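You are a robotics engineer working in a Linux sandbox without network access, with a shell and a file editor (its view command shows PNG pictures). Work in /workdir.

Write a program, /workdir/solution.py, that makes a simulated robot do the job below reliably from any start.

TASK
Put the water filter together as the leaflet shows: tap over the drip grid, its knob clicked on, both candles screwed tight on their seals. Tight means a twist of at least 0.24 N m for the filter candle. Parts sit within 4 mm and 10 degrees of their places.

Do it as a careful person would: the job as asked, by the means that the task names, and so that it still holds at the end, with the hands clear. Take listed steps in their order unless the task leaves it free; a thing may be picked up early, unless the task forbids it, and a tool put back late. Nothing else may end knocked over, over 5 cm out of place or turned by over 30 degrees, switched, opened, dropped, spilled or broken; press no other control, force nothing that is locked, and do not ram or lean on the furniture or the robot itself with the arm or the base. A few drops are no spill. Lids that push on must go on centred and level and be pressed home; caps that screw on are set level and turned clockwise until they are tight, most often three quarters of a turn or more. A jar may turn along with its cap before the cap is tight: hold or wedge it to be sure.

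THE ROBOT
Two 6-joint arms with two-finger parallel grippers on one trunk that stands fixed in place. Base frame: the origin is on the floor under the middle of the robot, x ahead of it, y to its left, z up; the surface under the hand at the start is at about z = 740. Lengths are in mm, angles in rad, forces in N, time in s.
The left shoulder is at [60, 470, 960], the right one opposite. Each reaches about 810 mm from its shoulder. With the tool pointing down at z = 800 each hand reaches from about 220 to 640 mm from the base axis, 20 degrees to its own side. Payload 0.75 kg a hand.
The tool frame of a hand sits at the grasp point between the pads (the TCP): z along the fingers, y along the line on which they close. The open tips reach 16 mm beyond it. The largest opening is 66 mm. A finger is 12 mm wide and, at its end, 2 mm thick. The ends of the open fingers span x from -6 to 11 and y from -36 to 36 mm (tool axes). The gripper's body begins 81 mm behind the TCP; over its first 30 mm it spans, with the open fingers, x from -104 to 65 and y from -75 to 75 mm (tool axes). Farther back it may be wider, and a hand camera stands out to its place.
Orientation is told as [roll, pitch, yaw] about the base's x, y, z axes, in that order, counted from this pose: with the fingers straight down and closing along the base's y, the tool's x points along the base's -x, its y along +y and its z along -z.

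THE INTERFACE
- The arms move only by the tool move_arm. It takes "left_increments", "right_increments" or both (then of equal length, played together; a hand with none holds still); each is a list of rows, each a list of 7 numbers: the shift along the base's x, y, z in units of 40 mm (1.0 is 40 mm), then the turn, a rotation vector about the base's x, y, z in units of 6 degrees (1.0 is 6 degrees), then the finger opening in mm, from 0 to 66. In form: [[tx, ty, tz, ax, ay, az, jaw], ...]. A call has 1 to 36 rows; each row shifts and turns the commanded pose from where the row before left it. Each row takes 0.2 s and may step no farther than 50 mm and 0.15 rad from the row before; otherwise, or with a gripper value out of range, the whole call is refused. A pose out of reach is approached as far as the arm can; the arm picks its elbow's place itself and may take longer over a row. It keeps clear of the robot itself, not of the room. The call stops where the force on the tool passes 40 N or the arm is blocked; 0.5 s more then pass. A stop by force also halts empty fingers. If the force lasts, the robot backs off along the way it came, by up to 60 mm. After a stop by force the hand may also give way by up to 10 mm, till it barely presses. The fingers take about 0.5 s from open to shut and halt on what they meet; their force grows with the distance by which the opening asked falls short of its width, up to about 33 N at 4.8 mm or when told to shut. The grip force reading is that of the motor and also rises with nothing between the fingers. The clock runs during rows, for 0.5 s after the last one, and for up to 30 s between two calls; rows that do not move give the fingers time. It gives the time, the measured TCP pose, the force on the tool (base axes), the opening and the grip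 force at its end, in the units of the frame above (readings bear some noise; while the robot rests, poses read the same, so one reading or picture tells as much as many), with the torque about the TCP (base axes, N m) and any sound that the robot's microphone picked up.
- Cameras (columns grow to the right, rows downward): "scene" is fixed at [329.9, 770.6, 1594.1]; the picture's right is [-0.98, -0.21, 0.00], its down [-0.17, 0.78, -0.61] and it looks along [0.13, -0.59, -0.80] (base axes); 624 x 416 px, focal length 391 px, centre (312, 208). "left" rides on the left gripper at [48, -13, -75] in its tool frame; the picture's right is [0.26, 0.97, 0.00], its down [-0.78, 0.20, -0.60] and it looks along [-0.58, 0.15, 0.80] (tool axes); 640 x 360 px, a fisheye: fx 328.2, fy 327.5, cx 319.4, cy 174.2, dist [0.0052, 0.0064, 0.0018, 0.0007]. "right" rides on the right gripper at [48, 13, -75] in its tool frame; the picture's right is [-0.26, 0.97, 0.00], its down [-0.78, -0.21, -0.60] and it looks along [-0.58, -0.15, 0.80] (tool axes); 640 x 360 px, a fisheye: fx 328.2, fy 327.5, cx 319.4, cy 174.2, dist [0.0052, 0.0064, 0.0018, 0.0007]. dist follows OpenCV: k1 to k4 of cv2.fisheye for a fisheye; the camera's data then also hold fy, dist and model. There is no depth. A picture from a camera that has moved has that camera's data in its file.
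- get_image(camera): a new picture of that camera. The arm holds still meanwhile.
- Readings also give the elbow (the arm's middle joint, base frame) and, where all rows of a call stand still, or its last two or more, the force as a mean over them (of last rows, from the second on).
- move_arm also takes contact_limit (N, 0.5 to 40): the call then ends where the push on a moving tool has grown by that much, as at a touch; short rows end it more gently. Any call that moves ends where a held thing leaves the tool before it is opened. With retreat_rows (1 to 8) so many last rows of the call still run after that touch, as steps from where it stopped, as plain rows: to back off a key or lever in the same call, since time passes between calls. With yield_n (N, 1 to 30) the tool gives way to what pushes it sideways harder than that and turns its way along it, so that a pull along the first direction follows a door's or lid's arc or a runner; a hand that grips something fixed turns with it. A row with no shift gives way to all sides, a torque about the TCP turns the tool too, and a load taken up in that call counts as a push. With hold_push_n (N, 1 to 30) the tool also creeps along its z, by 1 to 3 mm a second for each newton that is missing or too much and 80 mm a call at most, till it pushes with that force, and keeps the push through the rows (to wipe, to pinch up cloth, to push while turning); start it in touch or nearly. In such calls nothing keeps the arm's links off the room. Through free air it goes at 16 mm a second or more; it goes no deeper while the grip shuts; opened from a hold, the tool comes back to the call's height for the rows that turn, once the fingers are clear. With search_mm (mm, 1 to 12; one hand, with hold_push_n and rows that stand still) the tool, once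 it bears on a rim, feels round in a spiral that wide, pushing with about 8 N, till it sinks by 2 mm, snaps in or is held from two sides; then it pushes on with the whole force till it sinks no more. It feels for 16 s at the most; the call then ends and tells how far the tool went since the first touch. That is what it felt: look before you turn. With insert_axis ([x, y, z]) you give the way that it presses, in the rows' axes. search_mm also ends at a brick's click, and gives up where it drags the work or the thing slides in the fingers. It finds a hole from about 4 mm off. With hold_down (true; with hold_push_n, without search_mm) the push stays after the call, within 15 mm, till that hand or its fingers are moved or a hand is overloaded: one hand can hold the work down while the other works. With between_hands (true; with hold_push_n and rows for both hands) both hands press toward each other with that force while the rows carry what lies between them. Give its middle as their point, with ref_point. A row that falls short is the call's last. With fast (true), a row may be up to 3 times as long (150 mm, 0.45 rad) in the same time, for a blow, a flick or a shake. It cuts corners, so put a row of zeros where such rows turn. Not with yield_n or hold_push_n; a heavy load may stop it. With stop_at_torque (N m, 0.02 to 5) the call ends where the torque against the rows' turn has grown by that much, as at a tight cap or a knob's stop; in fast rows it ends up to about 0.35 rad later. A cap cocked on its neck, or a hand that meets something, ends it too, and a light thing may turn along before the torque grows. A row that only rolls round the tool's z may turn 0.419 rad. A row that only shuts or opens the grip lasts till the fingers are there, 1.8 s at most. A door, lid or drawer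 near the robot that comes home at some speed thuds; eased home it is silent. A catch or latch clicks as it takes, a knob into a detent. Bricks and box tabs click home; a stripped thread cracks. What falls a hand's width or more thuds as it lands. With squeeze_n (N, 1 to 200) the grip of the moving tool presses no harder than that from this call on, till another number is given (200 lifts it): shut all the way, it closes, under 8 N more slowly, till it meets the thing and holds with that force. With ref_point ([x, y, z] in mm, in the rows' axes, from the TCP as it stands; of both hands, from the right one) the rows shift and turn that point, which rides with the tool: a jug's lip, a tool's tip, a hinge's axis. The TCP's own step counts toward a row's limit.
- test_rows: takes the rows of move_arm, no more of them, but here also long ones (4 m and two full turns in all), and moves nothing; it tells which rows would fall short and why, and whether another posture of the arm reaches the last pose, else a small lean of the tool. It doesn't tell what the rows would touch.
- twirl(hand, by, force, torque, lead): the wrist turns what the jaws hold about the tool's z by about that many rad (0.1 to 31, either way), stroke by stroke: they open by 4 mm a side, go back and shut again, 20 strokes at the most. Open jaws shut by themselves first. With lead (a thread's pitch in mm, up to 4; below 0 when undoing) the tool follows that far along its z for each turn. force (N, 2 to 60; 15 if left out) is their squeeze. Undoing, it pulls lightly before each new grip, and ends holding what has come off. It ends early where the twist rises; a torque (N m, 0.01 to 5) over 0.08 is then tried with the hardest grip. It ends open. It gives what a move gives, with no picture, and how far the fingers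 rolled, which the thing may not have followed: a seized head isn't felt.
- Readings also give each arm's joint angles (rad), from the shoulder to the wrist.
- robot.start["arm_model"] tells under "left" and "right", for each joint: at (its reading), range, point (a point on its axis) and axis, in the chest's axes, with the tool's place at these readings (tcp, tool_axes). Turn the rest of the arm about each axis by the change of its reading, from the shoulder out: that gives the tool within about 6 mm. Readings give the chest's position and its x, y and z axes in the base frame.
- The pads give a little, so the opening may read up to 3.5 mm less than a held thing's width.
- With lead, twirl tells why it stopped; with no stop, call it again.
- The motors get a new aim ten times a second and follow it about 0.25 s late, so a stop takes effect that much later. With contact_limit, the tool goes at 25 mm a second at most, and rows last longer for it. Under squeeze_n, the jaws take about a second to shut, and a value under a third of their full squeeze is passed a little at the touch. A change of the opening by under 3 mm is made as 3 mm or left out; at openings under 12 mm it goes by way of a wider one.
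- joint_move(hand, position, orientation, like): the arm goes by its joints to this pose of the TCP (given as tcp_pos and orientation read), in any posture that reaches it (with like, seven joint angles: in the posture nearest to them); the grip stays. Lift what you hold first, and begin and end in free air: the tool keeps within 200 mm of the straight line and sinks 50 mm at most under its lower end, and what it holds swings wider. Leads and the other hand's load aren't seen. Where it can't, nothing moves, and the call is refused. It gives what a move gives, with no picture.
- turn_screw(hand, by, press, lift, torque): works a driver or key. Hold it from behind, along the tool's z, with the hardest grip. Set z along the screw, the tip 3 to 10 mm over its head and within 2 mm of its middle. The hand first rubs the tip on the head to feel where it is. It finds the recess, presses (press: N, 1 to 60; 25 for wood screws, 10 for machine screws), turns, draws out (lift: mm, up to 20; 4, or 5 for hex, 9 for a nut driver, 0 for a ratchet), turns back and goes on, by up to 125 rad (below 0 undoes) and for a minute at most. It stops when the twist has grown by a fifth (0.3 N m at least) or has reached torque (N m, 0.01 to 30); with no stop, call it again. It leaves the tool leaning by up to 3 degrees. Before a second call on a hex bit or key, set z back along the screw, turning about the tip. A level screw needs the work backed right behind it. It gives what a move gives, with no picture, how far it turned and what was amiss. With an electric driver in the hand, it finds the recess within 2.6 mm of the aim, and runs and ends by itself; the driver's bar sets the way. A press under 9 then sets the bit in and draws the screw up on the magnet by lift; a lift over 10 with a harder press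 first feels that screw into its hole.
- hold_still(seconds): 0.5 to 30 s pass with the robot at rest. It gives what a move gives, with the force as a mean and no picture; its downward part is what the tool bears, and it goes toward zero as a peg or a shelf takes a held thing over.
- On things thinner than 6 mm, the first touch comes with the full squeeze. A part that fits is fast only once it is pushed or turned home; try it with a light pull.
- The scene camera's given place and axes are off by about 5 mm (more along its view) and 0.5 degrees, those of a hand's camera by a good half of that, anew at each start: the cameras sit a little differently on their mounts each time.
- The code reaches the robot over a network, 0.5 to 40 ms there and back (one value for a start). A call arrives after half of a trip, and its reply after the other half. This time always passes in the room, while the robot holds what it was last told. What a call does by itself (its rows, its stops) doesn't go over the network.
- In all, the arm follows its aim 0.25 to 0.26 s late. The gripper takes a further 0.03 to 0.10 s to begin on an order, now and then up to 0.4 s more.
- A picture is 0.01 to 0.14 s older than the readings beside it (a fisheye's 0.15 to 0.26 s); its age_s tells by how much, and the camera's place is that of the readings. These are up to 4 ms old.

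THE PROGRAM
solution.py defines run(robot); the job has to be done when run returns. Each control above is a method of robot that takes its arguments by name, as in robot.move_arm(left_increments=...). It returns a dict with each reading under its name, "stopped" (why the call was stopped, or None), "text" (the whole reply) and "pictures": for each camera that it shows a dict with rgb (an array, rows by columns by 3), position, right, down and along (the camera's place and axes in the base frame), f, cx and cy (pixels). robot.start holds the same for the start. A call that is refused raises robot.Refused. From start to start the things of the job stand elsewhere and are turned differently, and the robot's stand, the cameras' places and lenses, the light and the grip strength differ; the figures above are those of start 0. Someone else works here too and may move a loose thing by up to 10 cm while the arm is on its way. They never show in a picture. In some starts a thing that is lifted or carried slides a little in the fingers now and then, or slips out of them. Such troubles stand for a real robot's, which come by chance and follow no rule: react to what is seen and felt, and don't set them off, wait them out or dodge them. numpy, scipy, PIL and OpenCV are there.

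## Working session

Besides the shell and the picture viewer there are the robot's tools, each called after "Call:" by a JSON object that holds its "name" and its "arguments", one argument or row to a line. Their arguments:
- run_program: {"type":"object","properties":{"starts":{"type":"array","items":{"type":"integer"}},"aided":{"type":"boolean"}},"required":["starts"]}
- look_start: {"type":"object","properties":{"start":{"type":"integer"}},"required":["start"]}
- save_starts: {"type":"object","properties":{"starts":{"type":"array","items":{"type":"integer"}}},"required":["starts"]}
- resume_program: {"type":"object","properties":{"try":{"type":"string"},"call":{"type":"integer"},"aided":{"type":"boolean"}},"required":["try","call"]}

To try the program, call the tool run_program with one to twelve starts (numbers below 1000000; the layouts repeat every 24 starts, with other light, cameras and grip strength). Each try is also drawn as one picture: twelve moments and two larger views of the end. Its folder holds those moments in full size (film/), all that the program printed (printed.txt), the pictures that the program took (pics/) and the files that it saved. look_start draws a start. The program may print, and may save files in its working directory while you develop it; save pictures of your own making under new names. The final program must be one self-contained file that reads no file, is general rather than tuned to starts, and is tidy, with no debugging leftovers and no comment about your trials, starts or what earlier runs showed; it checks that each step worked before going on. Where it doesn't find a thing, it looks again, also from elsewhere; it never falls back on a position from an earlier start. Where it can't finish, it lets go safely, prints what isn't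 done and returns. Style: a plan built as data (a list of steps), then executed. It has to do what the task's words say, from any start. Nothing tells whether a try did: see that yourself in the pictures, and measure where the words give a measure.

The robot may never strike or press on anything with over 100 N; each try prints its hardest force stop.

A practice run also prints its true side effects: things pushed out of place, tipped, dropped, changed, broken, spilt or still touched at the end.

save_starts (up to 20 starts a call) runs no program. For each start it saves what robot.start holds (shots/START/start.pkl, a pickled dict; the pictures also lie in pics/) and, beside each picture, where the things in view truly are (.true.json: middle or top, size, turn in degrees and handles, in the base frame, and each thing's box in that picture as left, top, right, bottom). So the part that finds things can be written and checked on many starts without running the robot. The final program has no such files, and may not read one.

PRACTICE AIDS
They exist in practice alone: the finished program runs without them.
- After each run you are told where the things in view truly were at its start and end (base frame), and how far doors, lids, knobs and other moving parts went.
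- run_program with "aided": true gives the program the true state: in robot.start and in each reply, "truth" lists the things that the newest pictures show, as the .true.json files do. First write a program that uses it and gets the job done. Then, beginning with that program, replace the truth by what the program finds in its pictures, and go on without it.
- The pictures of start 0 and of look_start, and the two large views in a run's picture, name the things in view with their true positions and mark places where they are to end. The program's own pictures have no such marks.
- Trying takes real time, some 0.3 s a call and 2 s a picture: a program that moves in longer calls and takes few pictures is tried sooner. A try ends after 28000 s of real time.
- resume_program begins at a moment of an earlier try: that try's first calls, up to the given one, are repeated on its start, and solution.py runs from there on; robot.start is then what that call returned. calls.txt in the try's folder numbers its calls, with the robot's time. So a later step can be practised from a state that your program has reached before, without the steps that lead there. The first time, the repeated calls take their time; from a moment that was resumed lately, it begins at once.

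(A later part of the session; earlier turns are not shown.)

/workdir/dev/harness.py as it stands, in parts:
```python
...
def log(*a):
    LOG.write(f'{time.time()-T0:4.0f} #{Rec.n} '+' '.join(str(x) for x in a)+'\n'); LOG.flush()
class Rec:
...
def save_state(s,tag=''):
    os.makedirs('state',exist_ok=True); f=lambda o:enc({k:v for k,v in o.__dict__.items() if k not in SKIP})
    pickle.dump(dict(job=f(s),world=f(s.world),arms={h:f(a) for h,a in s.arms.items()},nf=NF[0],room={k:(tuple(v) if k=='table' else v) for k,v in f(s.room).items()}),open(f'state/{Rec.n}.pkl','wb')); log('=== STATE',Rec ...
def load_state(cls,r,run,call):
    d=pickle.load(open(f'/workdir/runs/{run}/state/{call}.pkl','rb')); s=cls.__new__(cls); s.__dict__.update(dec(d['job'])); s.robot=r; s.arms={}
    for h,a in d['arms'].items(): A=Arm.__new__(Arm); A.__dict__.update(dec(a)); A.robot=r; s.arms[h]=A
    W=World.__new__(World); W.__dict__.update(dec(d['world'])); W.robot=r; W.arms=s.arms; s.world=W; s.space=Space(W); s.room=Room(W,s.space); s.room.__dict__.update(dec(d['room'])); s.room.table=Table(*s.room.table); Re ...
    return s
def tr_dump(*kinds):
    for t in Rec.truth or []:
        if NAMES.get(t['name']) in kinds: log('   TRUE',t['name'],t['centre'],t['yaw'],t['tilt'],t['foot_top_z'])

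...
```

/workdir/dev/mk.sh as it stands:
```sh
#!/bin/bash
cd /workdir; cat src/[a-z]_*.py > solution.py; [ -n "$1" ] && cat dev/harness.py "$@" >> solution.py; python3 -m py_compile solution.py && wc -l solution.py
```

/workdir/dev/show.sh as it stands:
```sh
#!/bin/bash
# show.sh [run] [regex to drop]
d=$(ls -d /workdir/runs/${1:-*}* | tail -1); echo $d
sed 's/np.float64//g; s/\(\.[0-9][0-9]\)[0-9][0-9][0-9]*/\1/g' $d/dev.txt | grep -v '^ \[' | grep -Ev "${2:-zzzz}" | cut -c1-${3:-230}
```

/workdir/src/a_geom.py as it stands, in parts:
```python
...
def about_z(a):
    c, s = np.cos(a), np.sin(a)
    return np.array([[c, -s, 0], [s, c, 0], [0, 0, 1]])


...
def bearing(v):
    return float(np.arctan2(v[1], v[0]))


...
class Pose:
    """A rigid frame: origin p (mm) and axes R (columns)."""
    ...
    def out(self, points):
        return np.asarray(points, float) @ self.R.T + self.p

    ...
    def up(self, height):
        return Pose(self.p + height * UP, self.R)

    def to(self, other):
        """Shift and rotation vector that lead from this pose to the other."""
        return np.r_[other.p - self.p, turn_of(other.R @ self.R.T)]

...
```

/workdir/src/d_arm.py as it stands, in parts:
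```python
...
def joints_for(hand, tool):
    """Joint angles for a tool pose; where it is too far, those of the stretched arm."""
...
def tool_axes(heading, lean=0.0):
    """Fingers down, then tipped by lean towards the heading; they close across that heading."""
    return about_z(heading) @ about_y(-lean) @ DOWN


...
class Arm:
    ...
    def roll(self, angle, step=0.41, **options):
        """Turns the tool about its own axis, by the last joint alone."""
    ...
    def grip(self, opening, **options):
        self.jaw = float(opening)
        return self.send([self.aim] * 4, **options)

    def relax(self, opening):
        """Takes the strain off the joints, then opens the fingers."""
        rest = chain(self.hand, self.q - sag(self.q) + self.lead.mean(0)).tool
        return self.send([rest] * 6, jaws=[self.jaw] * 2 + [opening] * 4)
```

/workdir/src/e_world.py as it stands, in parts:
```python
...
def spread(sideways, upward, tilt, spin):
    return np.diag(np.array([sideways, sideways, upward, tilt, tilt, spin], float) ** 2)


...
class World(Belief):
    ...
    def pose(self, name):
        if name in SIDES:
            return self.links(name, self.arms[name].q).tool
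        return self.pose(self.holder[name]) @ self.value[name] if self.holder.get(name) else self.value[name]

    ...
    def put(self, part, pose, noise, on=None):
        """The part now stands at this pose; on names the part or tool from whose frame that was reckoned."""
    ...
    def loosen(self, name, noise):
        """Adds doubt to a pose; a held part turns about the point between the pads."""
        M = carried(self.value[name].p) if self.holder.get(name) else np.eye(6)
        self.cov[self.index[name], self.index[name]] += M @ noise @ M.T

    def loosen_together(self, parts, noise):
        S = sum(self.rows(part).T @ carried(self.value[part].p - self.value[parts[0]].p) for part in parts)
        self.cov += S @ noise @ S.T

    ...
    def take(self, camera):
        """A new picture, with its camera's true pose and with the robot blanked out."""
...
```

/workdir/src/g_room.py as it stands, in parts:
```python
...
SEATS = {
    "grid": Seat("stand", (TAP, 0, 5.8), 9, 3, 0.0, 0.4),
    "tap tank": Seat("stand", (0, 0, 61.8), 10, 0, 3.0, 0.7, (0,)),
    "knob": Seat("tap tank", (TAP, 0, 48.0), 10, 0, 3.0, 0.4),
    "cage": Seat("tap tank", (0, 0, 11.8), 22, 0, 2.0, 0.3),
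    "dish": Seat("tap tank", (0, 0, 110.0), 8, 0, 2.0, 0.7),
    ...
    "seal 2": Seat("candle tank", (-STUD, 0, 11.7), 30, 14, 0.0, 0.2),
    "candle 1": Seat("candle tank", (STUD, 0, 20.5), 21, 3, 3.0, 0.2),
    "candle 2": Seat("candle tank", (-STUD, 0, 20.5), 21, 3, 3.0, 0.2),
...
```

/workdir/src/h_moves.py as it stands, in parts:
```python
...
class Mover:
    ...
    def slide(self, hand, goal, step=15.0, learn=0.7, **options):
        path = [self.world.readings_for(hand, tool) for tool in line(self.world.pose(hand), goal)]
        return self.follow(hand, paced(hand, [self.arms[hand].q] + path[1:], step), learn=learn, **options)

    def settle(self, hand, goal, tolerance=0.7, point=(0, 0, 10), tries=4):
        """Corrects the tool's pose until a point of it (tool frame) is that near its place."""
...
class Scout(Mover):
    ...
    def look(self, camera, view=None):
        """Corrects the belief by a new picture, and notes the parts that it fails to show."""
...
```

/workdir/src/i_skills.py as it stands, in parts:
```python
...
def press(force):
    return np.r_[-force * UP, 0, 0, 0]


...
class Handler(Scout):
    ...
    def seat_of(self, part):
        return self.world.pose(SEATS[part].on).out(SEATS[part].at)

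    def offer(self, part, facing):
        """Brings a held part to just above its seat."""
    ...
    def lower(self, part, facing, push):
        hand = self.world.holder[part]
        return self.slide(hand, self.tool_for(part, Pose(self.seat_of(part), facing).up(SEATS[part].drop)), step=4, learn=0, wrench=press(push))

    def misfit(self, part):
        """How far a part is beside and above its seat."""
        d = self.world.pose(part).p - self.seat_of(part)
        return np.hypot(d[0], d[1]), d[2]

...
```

```bash
cd /workdir; sed -i 's/STUD, 0, 20.5), 21, 3, 3.0/STUD, 0, 20.5), 21, 9.5, 3.0/' src/g_room.py; cat > dev/r.py <<'E'
def run(robot):
    r=Rec(robot); s=load_state(X,r,'015_start0',477); W=s.world; h='right'; A=s.arms[h]; part='candle 1'
    def st(tag,look=False):
        T=W.pose(h)
        log(tag,T.p.round(1),'q6 %.3f'%A.q[5],'lag %.0f'%(1000*(joints_for(h,A.aim)[5]-A.q[5])),'Tz %.3f'%A.torque[2],'F',A.force.round(),'w',A.width,Rec.last['right_finger_force'],Rec.last['clock'])
        if look: W.take(h); tr_dump('candle','candle tank')
    try:
        z=W.pose('tap tank').p[2]
        for p,dz in (('dish',110),('cartridge',82),('candle tank',133.3)):
            P=W.pose(p); W.put(p,Pose([*(P.out([0,0,20])[:2]+[1,1]),z+dz],about_z(P.yaw)),spread(1.5,0.3,0.001,0.02))
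        for p in ('seal 1','seal 2'): W.put(p,Pose(s.seat_of(p)),spread(1,0.5,0.001,0.02),on='candle tank')
        SEATS['candle 1']=SEATS['candle 2']
        s.slide(h,W.pose(h).up(17),step=8); s.look(h)
        s.offer(part,s.facing); s.lower(part,s.facing,4); st('lowered',True); log(s.misfit(part))
        A.load=np.zeros(6); A.relax(56); W.put(part,Pose(s.seat_of(part)).up(9.5),spread(0.5,1,0.003,0.1),on='candle tank'); turned=0
        for k in range(6):
            A.roll(-2.8-A.q[5]); st('back'); W.loosen_together(['candle tank',part,'seal 1','seal 2'],spread(0.7,0,0,0.015)); W.loosen(part,spread(0.2,0.5,0,0)); s.look(h); log(s.misfit(part))
            T=W.pose(h); G=Pose(W.pose(part).p+[0,0,52+16],tool_axes(bearing(-T.R[:,0]))); log('off',T.to(G).round(3)); s.settle(h,G,1.2,tries=2)
            A.grip(0,squeeze_n=200); s.slide(h,W.pose(h),learn=0,wrench=press(10)); st('gripped'); save_state(s,'gripped'); z0=W.pose(h).p[2]
            n=1 if k<2 else 3 if k<3 else 19
            for j in range(n):
                A.roll(5.6/n); turned+=5.6/n; st('turn %.2f'%turned,j==n-1 or abs(A.torque[2])>0.15)
                if abs(A.torque[2])>0.15: break
            if abs(A.torque[2])>0.15: break
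            W.value[part]=W.value[part].up(W.pose(h).p[2]-z0); A.relax(56)
        save_state(s,'turned')
        for j in range(14):
            A.roll(0.08); turned+=0.08; st('turn %.2f'%turned,j%3==2)
            if abs(A.torque[2])>0.6: break
    except Exception: log(traceback.format_exc())
E
dev/mk.sh dev/x2.py dev/r.py
```

```text
1867 solution.py
```

Call:
{"name": "resume_program", "arguments": {
  "try": "015_start0",
  "call": 477,
  "aided": true
}}

```text
start 0: the program ran to its end; ended at 1092 s after 54 calls; force stops 0; side effects: wf candle1 is still touched; picture: runs/019_start0/film.png
truly, at the start (base frame, mm): filter stand middle [607.0, 81.0, 776.0], turned -98.0 degrees; drip grid middle [382.0, 85.0, 749.0], turned 97.0 degrees; tap tank middle [663.0, 362.0, 799.0], turned -92.0 degrees; stone cage middle [456.0, 304.0, 774.0], turned 100.0 degrees; middle dish middle [418.0, 458.0, 756.0], turned 85.0 degrees; carbon cartridge middle [586.0, 526.0, 765.0], turned 101.0 degrees; candle tank middle [664.0, -152.0, 788.0], turned -81.0 degrees; filter lid middle [425.0, -275.0, 762.0], turned 86.0 degrees; rubber seal middle [338.0, 12.0, 744.0], turned 75.0 degrees; rubber seal middle [358.0, -71.0, 744.0], turned 77.0 degrees; tap knob middle [365.0, 183.0, 749.0], turned 120.0 degrees; filter candle middle [487.0, -99.0, 776.0], turned 85.0 degrees; filter candle middle [583.0, -338.0, 776.0], turned 81.0 degrees
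truly, at the end (base frame, mm): filter stand middle [345.0, -87.0, 776.0], turned -100.0 degrees; drip grid middle [252.0, -70.0, 755.0], turned 105.0 degrees; tap tank middle [354.0, -88.0, 861.0], turned -99.0 degrees; stone cage middle [380.0, -92.0, 848.0], turned 99.0 degrees; middle dish middle [381.0, -92.0, 928.0], turned -84.0 degrees; carbon cartridge middle [381.0, -92.0, 909.0], turned 97.0 degrees; candle tank middle [382.0, -91.0, 983.0], turned -112.0 degrees; filter lid middle [410.0, -345.0, 762.0], turned 86.0 degrees; rubber seal middle [398.0, -52.0, 951.0], turned 79.0 degrees; tap knob middle [254.0, -72.0, 860.0], turned 140.0 degrees; filter candle middle [541.0, -257.0, 776.0], turned 85.0 degrees; filter candle middle [366.0, -130.0, 992.0], turned 74.0 degrees
```

```bash
cd /workdir; dev/show.sh 019 '541.0' 200
```

```text
/workdir/runs/019_start0
   4 #478   mv r 4 [ 386  -44 1053] err [-0.5 -0.7 -2.5] [0 2 4 1 4 1] F [ 1  2 -3] w 48.7  
   7 #479   look133 right [-0.1 -1.2  1.6] [ 1. -2. -2.] candle tank:143/0.40 m1.3 e-5.7,-2.3,0.1; candle 1*:137/0.76 m0.1 e-6.9,-4.1,0.3; dish:123/0.62 m0.5 e-6.1,-4.0,-0.2; cartridge:18/0.43 m0.5 e-
   7 #479 OFFER candle 1 [[ 0.87 -0.5   0.  ]
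  13 #480   mv r 11 [ 374 -125 1061] err [0.5 1.1 1.9] [-2  2 -9  6  2 -1] F [ 1  1 -3] w 48.7  
  16 #481   look134 right [ 0.7 -0.1  0. ] [ 0. -1. -3.] candle tank:184/0.72 m0.4 e-6.0,-2.6,0.1; dish:146/0.50 m0.3 e-6.2,-4.2,-0.2; candle 1*:149/0.68 m0.2 e-7.1,-3.6,0.7 t0.3/1; cartridge:10/0.36 
  20 #482   mv r 3 [ 373 -126 1048] err [-0.  -0.7  0.1] [-1 -1  1  0  2  1] F [-6 -8 -9] w 48.7  
  23 #483   look135 right [ 0.3 -0.  -0.1] [ 0. -0. -1.] candle tank:194/0.64 m0.1 e-6.0,-2.6,0.2; dish:170/0.51 m0.1 e-6.3,-4.3,-0.2; candle 1*:150/0.69 m0.0 e-6.6,-3.6,0.5 t0.0/1; cartridge:10/0.42 
  27 #484   mv r 1 [ 373 -126 1046] err [0.6 0.1 0.5] [-1  0 -1  1 -2  2] F [-4 -4 -8] w 48.7  
  27 #484 LOWER candle 1 [[ 0.87 -0.5   0.  ]
  34 #485   mv r 4 [ 373 -126 1031] err [-0.2 -0.5  0.8] [ 1 -3  3 -2 -1  3] F [8 9 3] w 48.7 push 
  34 #485 lowered [ 369.  -134.7 1031.7] q6 -0.262 lag -2 Tz 0.020 F [8. 9. 3.] w 48.7 32.9 1026.5
  37 #486    TRUE candle tank [380.0, -91.0, 983.0] -99.0 0 [935.0, 1031.0]
  37 #486    TRUE filter candle [374.0, -133.0, 1001.0] 111.0 0 [965.0, 1037.0]
  37 #486 ((0.39), (10.38))
  43 #488 back [ 369.1 -134.2 1033.8] q6 -2.788 lag -13 Tz 0.020 F [-2. -3. -1.] w 55.7 0.2 1030.5
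  47 #489   look136 right [ 2.1 -1.9  0.3] [-2. -4. -5.] candle tank:165/0.41 m0.6 e-6.6,-3.8,0.2; candle 1:161/0.51 m1.4 e-5.7,-4.1,0.9; dish:141/0.46 m0.2 e-6.5,-5.2,-0.2; lid:74/0.23 m0.2 e-6.5,-4.
  47 #489 ((0.61), (10.16))
  47 #489 off [-0.34 -2.5  -0.52 -0.    0.01  0.  ]
  50 #490   mv r 1 [ 371 -128 1034] err [-0.4 -1.  -0. ] [-1 -3  5  0 -1 -2] F [1 2 0] w 55.7  
  61 #492   mv r 1 [ 370 -130 1034] err [ 0.3 -0.3 -0.4] [-1  0  1  0 -1 -1] F [-8 -8  7] w 48.9 push 
  61 #492 gripped [ 368.1 -138.7 1033.7] q6 -2.795 lag 1 Tz 0.000 F [-8. -8.  7.] w 48.9 33.1 1036.5
  61 #492 === STATE 492 gripped
  72 #493 turn 5.60 [ 368.  -138.5 1030.8] q6 2.797 lag 9 Tz 0.010 F [ 1. -1. 10.] w 48.9 33.0 1039.8
  75 #494    TRUE candle tank [380.0, -91.0, 983.0] -100.0 0 [935.0, 1031.0]
  75 #494    TRUE filter candle [373.0, -133.0, 998.0] 151.0 0 [962.0, 1034.0]
  84 #496 back [ 365.5 -136.8 1031. ] q6 -2.789 lag -15 Tz 0.000 F [ 2.  1. -0.] w 55.9 0.0 1045.2
  87 #497   look137 right [ 1.1 -1.7 -0.1] [-2.  1. -4.] candle tank:155/0.40 m0.8 e-7.3,-4.5,0.2; candle 1:159/0.51 m1.6 e-6.2,-3.7,1.2; dish:132/0.43 m0.2 e-6.6,-5.1,-0.2; lid:72/0.30 m0.2 e-6.4,-4.
  87 #497 ((0.69), (7.46))
  87 #497 off [ 2.01  0.6   0.24  0.01 -0.01 -0.  ]
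  89 #498   mv r 1 [ 370 -127 1031] err [ 1.4  0.2 -0.8] [-2  4 -3  1 -1  3] F [3 2 1] w 55.9  
  90 #499   mv r 1 [ 370 -128 1031] err [-0.  -0.3  0. ] [-1  1 -1  1  2  4] F [0 0 0] w 55.9  
 104 #501   mv r 1 [ 370 -128 1031] err [ 0.1 -0.2 -0.3] [-1  1 -1  1  1  0] F [-8 -9  5] w 48.4 push 
 104 #501 gripped [ 367.1 -137.3 1031.1] q6 -2.785 lag -2 Tz 0.010 F [-8. -9.  5.] w 48.4 33.6 1052.5
 104 #501 === STATE 501 gripped
 117 #502 turn 11.20 [ 367.4 -137.5 1028.6] q6 2.798 lag 14 Tz 0.070 F [ 5.  5. 18.] w 48.4 32.5 1055.9
 119 #503    TRUE candle tank [380.0, -91.0, 983.0] -100.0 0 [935.0, 1031.0]
 119 #503    TRUE filter candle [373.0, -132.0, 996.0] -170.0 0 [960.0, 1032.0]
 127 #505 back [ 364.9 -135.9 1028.5] q6 -2.791 lag -15 Tz 0.000 F [-0. -2. -3.] w 56.4 0.1 1061.3
 130 #506   look138 right [ 1.7 -1.7  0.4] [-1. -3. -4.] candle tank:154/0.42 m0.4 e-7.6,-4.2,0.2; candle 1:164/0.51 m0.6 e-6.0,-4.4,0.7; dish:133/0.45 m0.1 e-6.7,-5.0,-0.3; lid:65/0.27 m0.1 e-6.3,-4.
 130 #506 ((0.92), (4.97))
 130 #506 off [ 2.51 -0.34 -0.05  0.01 -0.01 -0.  ]
 133 #507   mv r 1 [ 369 -128 1028] err [-0.3  0.9 -0.8] [ 2  2 -1 -1  0  1] F [3 3 0] w 56.4  
 149 #509   mv r 1 [ 369 -127 1028] err [ 0.2 -0.2 -0.3] [-1  2 -2  1  2  0] F [ -9 -10   5] w 48.7 push 
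 149 #509 gripped [ 366.9 -136.5 1027.8] q6 -2.794 lag -2 Tz -0.010 F [ -9. -10.   5.] w 48.7 32.5 1067.4
 149 #509 === STATE 509 gripped
 156 #510 turn 13.07 [ 367.2 -136.3 1026.9] q6 -0.946 lag 16 Tz 0.040 F [0. 2. 9.] w 48.6 32.8 1068.9
 163 #511 turn 14.93 [ 367.2 -136.4 1026.1] q6 0.930 lag 7 Tz 0.060 F [-7. -9.  4.] w 48.6 32.8 1070.6
 170 #512 turn 16.80 [ 367.  -136.4 1024.9] q6 2.794 lag 9 Tz 0.040 F [ 1. -0. 11.] w 48.4 32.1 1072.1
 173 #513    TRUE candle tank [379.0, -90.0, 983.0] -100.0 0 [935.0, 1031.0]
 173 #513    TRUE filter candle [371.0, -131.0, 993.0] -129.0 0 [957.0, 1029.0]
 181 #515 back [ 364.3 -135.6 1024.6] q6 -2.790 lag -9 Tz -0.040 F [6. 6. 3.] w 55.4 0.1 1077.6
 184 #516   look139 right [ 0.7 -1.5 -0.3] [-1.  3. -4.] candle 1:159/0.51 m2.2 e-7.1,-4.7,0.7; candle tank:147/0.41 m1.0 e-7.4,-4.7,0.2; dish:131/0.31 m0.2 e-5.8,-5.9,-0.3; seal 1:58/0.71 m0.6 e-7.3,
 184 #516 ((0.89), (2.00))
 184 #516 off [ 1.96  0.08  1.16  0.01 -0.02 -0.  ]
 187 #517   mv r 1 [ 368 -126 1026] err [ 0.8 -0.7 -0.7] [-3  0  2  2 -2  3] F [-1 -1 -3] w 55.4  
 199 #519   mv r 1 [ 369 -127 1025] err [ 0.1 -0.1 -0.3] [0 0 0 0 0 0] F [ 7  6 18] w 48.9 push 
 199 #519 gripped [ 365.1 -136.1 1024.9] q6 -2.787 lag -3 Tz 0.010 F [ 7.  6. 18.] w 48.9 33.0 1083.6
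 199 #519 === STATE 519 gripped
 203 #520 turn 17.09 [ 365.  -136.  1024.8] q6 -2.504 lag 9 Tz 0.040 F [-1. -2.  9.] w 48.9 32.8 1084.4
 206 #521 turn 17.39 [ 365.  -136.  1024.7] q6 -2.209 lag 9 Tz 0.050 F [ 2.  2. 13.] w 48.9 33.2 1085.1
 210 #522 turn 17.68 [ 365.  -135.7 1024.6] q6 -1.919 lag 14 Tz 0.070 F [-3. -2.  9.] w 48.9 33.2 1085.9
 213 #523 turn 17.98 [ 365.2 -135.7 1024.5] q6 -1.624 lag 13 Tz 0.050 F [-1.  0.  8.] w 48.9 33.1 1086.6
 217 #524 turn 18.27 [ 365.3 -135.6 1024.4] q6 -1.325 lag 9 Tz 0.040 F [-2. -2.  7.] w 48.9 32.5 1087.5
 220 #525 turn 18.57 [ 365.3 -135.7 1024.3] q6 -1.035 lag 13 Tz 0.050 F [-1. -1.  7.] w 48.9 32.7 1088.2
 223 #526 turn 18.86 [ 365.4 -135.8 1024.2] q6 -0.738 lag 12 Tz 0.070 F [-2. -1.  7.] w 48.9 33.3 1089.0
 227 #527 turn 19.16 [ 365.5 -135.8 1024.1] q6 -0.443 lag 11 Tz 0.040 F [-3. -2.  7.] w 48.9 33.0 1089.7
 231 #528 turn 19.45 [ 365.3 -136.1 1023.9] q6 -0.174 lag 37 Tz 0.540 F [-4. -6.  9.] w 48.9 32.7 1090.5
 233 #529    TRUE candle tank [381.0, -91.0, 983.0] -105.0 0 [935.0, 1031.0]
 233 #529    TRUE filter candle [370.0, -131.0, 992.0] 81.0 0 [956.0, 1028.0]
 233 #529 === STATE 529 turned
 238 #530 turn 19.53 [ 363.  -134.4 1024. ] q6 -0.096 lag 39 Tz 0.560 F [-8. -7.  5.] w 48.9 32.6 1091.3
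 243 #531 turn 19.61 [ 361.5 -133.2 1023.4] q6 -0.020 lag 43 Tz 0.650 F [-9. -6.  6.] w 48.9 32.1 1092.0
```

```bash
cd /workdir; ls; wc -l src/* dev/*.py; cat dev/mk.sh; cat src/a_geom.py src/b_shapes.py
```

```text
__pycache__
dev
pics
runs
shots
solution.py
src
start0
    87 src/a_geom.py
    77 src/b_shapes.py
   269 src/c_vision.py
   152 src/d_arm.py
   285 src/e_world.py
   163 src/f_find.py
   223 src/g_plan.py
   149 src/g_room.py
   142 src/h_moves.py
   129 src/i_skills.py
    40 src/j_job.py
    33 dev/arm.py
    63 dev/ba.py
    25 dev/base.py
    41 dev/calib.py
     8 dev/cl.py
    22 dev/col.py
     3 dev/common.py
    26 dev/ctl.py
    31 dev/ctl2.py
    37 dev/ctl3.py
    17 dev/e1.py
    29 dev/e2.py
    20 dev/e3.py
    26 dev/e4.py
    17 dev/e5.py
    11 dev/errm.py
    33 dev/errm2.py
    11 dev/errm3.py
    19 dev/errm4.py
    39 dev/errm5.py
    42 dev/fake.py
    47 dev/fing.py
    11 dev/fitall.py
    81 dev/harness.py
    32 dev/kin.py
     9 dev/look.py
    30 dev/r.py
    11 dev/rect.py
    23 dev/t.py
    25 dev/t2.py
    13 dev/t3.py
     8 dev/t4.py
    13 dev/t5.py
     7 dev/t6.py
     9 dev/t7.py
    11 dev/tab.py
    18 dev/top.py
    26 dev/util.py
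    44 dev/x1.py
    40 dev/x2.py
    10 dev/zoom.py
  2737 total
#!/bin/bash
cd /workdir; cat src/[a-z]_*.py > solution.py; [ -n "$1" ] && cat dev/harness.py "$@" >> solution.py; python3 -m py_compile solution.py && wc -l solution.py
"""Assembles the gravity water filter in the order of its leaflet, with two arms and three cameras."""
from collections import namedtuple
from itertools import product

import cv2
import numpy as np
from scipy.linalg import block_diag
from scipy.optimize import linear_sum_assignment
from scipy.spatial import cKDTree
from scipy.spatial.transform import Rotation

UP = np.array([0.0, 0.0, 1.0])
TABLE = 740.0


# ---------------------------------------------------------------- poses

def turn(w):
    return Rotation.from_rotvec(w).as_matrix()


def turn_of(R):
    return Rotation.from_matrix(R).as_rotvec()


def about_y(a):
    c, s = np.cos(a), np.sin(a)
    return np.array([[c, 0, s], [0, 1, 0], [-s, 0, c]])


def about_z(a):
    c, s = np.cos(a), np.sin(a)
    return np.array([[c, -s, 0], [s, c, 0], [0, 0, 1]])


def wrap(a):
    return (a + np.pi) % (2 * np.pi) - np.pi


def unit(v):
    return v / (np.linalg.norm(v, axis=-1, keepdims=True) + 1e-12)


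def bearing(v):
    return float(np.arctan2(v[1], v[0]))


def level(a):
    return np.array([np.cos(a), np.sin(a), 0.0])


class Pose:
    """A rigid frame: origin p (mm) and axes R (columns)."""

    def __init__(self, p=(0, 0, 0), R=None):
        self.p = np.array(p, float)
        self.R = np.eye(3) if R is None else np.array(R, float)

    def __matmul__(self, other):
        return Pose(self.p + self.R @ other.p, self.R @ other.R)

    def inv(self):
        return Pose(-self.R.T @ self.p, self.R.T)

    def out(self, points):
        return np.asarray(points, float) @ self.R.T + self.p

    def into(self, points):
        return (np.asarray(points, float) - self.p) @ self.R

    def moved(self, shift, w=(0, 0, 0)):
        return Pose(self.p + shift, turn(w) @ self.R)

    def up(self, height):
        return Pose(self.p + height * UP, self.R)

    def to(self, other):
        """Shift and rotation vector that lead from this pose to the other."""
        return np.r_[other.p - self.p, turn_of(other.R @ self.R.T)]

    @property
    def yaw(self):
        return bearing(self.R[:, 0])

    @property
    def tilt(self):
        return float(np.arccos(np.clip(self.R[2, 2], -1, 1)))


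# ---------------------------------------------------------------- the parts' shapes

BLUE, WHITE, GREY, BLACK = (45, 80, 140), (195, 190, 180), (140, 143, 148), (36, 36, 36)
RED, ORANGE, WOOD, ICE, GLASS = (160, 38, 32), (175, 62, 35), (175, 145, 98), (135, 155, 168), (195, 195, 188)

# A solid of revolution. Its profile lists (radius, height, shows as a crease) from the top outward and down.
Solid = namedtuple("Solid", "colour profile at clear", defaults=((0.0, 0.0), False))

TAP, STUD = 128.3, 42.0
STUD_PROFILE = [(0, 41.4, 0), (4.6, 41.4, 0), (7.3, 36, 0), (7.3, 11, 1), (0, 11, 0)]

# A part's frame has its origin in the middle of its foot, and x towards its tray, tap or stud.
SHAPES = {
    "stand": [
        Solid(BLUE, [(0, 59, 0), (91, 59, 1), (91, 70, 1), (94, 70, 1), (94, 1, 1), (0, 1, 0)]),
        Solid(BLUE, [(0, 4.2, 0), (31.3, 4.2, 1), (31.3, 14.2, 1), (34.6, 14.2, 1), (34.6, 1, 1), (0, 1, 0)], (TAP, 0))],
    "grid": [Solid(GREY, [(0, 17, 0), (29.8, 17, 1), (29.8, 1, 1), (0, 1, 0)])],
    "tap tank": [
        Solid(ICE, [(85, 113, 1), (85, 117, 1), (88.4, 117, 1), (88.4, 113, 1), (85, 113, 0)]),
        Solid(WHITE, [(0, 57.5, 0), (3.6, 57.5, 0), (5, 55, 0), (5, 47.2, 0), (12, 47.2, 1), (12, 23.5, 1),
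                      (6, 23.5, 0), (6, 6, 1), (0, 6, 0)], (TAP, 0)),
        Solid(WHITE, [(0, 33.2, 0), (3, 33.2, 0), (4.4, 30.6, 0), (4.4, 18, 0), (0, 18, 0)]),
        Solid(ICE, [(0, 4, 0), (85, 4, 0), (85, 113, 0), (88, 113, 0), (88, 0, 0), (0, 0, 0)], clear=True)],
    "knob": [Solid(RED, [(0, 16, 0), (12.6, 16, 1), (12.6, 1, 1), (0, 1, 0)])],
    "cage": [Solid(WHITE, [(0, 66.8, 0), (6.9, 66.8, 1), (6.9, 32.6, 0), (29, 32.6, 1), (29, 1, 1), (0, 1, 0)])],
    "dish": [Solid(BLUE, [(24.3, 0.5, 1), (24.3, 15.8, 1), (28, 15.8, 1), (28, 12.3, 0), (82.6, 12.3, 1), (82.6, 31.2, 1),
                          (89.6, 31.2, 1), (89.6, 7.6, 1), (82.2, 7.6, 0), (82.2, 0.5, 0), (24.3, 0.5, 0)])],
    "cartridge": [Solid(BLACK, [(0, 49, 0), (26.8, 49, 1), (26.8, 43.8, 1), (22.7, 43.8, 0), (22.7, 1, 0), (0, 1, 0)])],
    "candle tank": [
        Solid(GLASS, [(85, 91.3, 1), (85, 95, 1), (88.6, 95, 1), (88.6, 91.3, 1), (85, 91.3, 0)]),
        Solid(BLUE, STUD_PROFILE, (STUD, 0)),
        Solid(BLUE, STUD_PROFILE, (-STUD, 0)),
        Solid(GLASS, [(0, 11, 0), (85, 11, 0), (85, 91, 0), (88, 91, 0), (88, 0, 0), (0, 0, 0)], clear=True)],
    "seal": [Solid(ORANGE, [(8.7, 0.5, 1), (8.7, 9, 1), (16.9, 9, 1), (16.9, 0.5, 1), (8.7, 0.5, 0)])],
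    "candle": [
        Solid(WHITE, [(0, 71.1, 0), (14, 71.1, 0), (18, 68.9, 0), (21.2, 65.4, 0), (24.6, 60.2, 0), (24.6, 9.7, 0),
                      (0, 9.7, 0)]),
        Solid(BLUE, [(24.6, 9.7, 1), (27, 9.7, 0), (27, 1, 1), (0, 1, 0)])],
    "lid": [Solid(BLUE, [(0, 44.8, 0), (14, 44.8, 1), (14, 19.3, 1), (88, 13.2, 0), (89.9, 11.6, 0), (89.9, 9.8, 1),
                         (83.9, 9.8, 0), (83.9, 1, 0), (0, 1, 0)])],
}
RADIUS = {kind: max(c[0] for s in shape for c in s.profile) for kind, shape in SHAPES.items()}
EXTENT = {kind: max(abs(s.at[0]) + c[0] for s in shape for c in s.profile) for kind, shape in SHAPES.items()}
HEIGHT = {kind: max(c[1] for s in shape for c in s.profile) for kind, shape in SHAPES.items()}


def kind_of(part):
    return part.rstrip(" 12")


def hull_points(kind):
    """Points that stake out a part's surface."""
    points = []
    for solid in SHAPES[kind]:
        rz = np.array(solid.profile, float)[:, :2]
        for a, b in zip(rz, rz[1:]):
            for r, z in np.linspace(a, b, int(np.linalg.norm(b - a) / 30) + 1, endpoint=False):
                t = np.linspace(0, 2 * np.pi, int(r / 3) + 1, endpoint=False)
                points.append(np.column_stack([solid.at[0] + r * np.cos(t), solid.at[1] + r * np.sin(t), z + 0 * t]))
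    points = np.vstack(points)
    return points[np.unique(np.round(points / 9), axis=0, return_index=True)[1]]


def distance_to(kind, points):
    """Signed distance from points in a part's frame to its surface."""
    best = np.full(len(points), np.inf)
    for solid in SHAPES[kind]:
        a = np.array(solid.profile, float)[:, :2]
        run = np.roll(a, -1, 0) - a
        d = np.column_stack([np.hypot(*(points[:, :2] - solid.at).T) + 1e-6, points[:, 2]])[:, None] - a
        t = np.clip((d * run).sum(2) / ((run * run).sum(1) + 1e-9), 0, 1)
        crossed = ((d[..., 1] < 0) != (d[..., 1] < run[:, 1])) & (d[..., 0] < d[..., 1] * run[:, 0] / (run[:, 1] + 1e-9))
        gap = np.linalg.norm(d - t[..., None] * run, axis=2).min(1)
        best = np.minimum(best, np.where(crossed.sum(1) % 2, -gap, gap))
    return best
```

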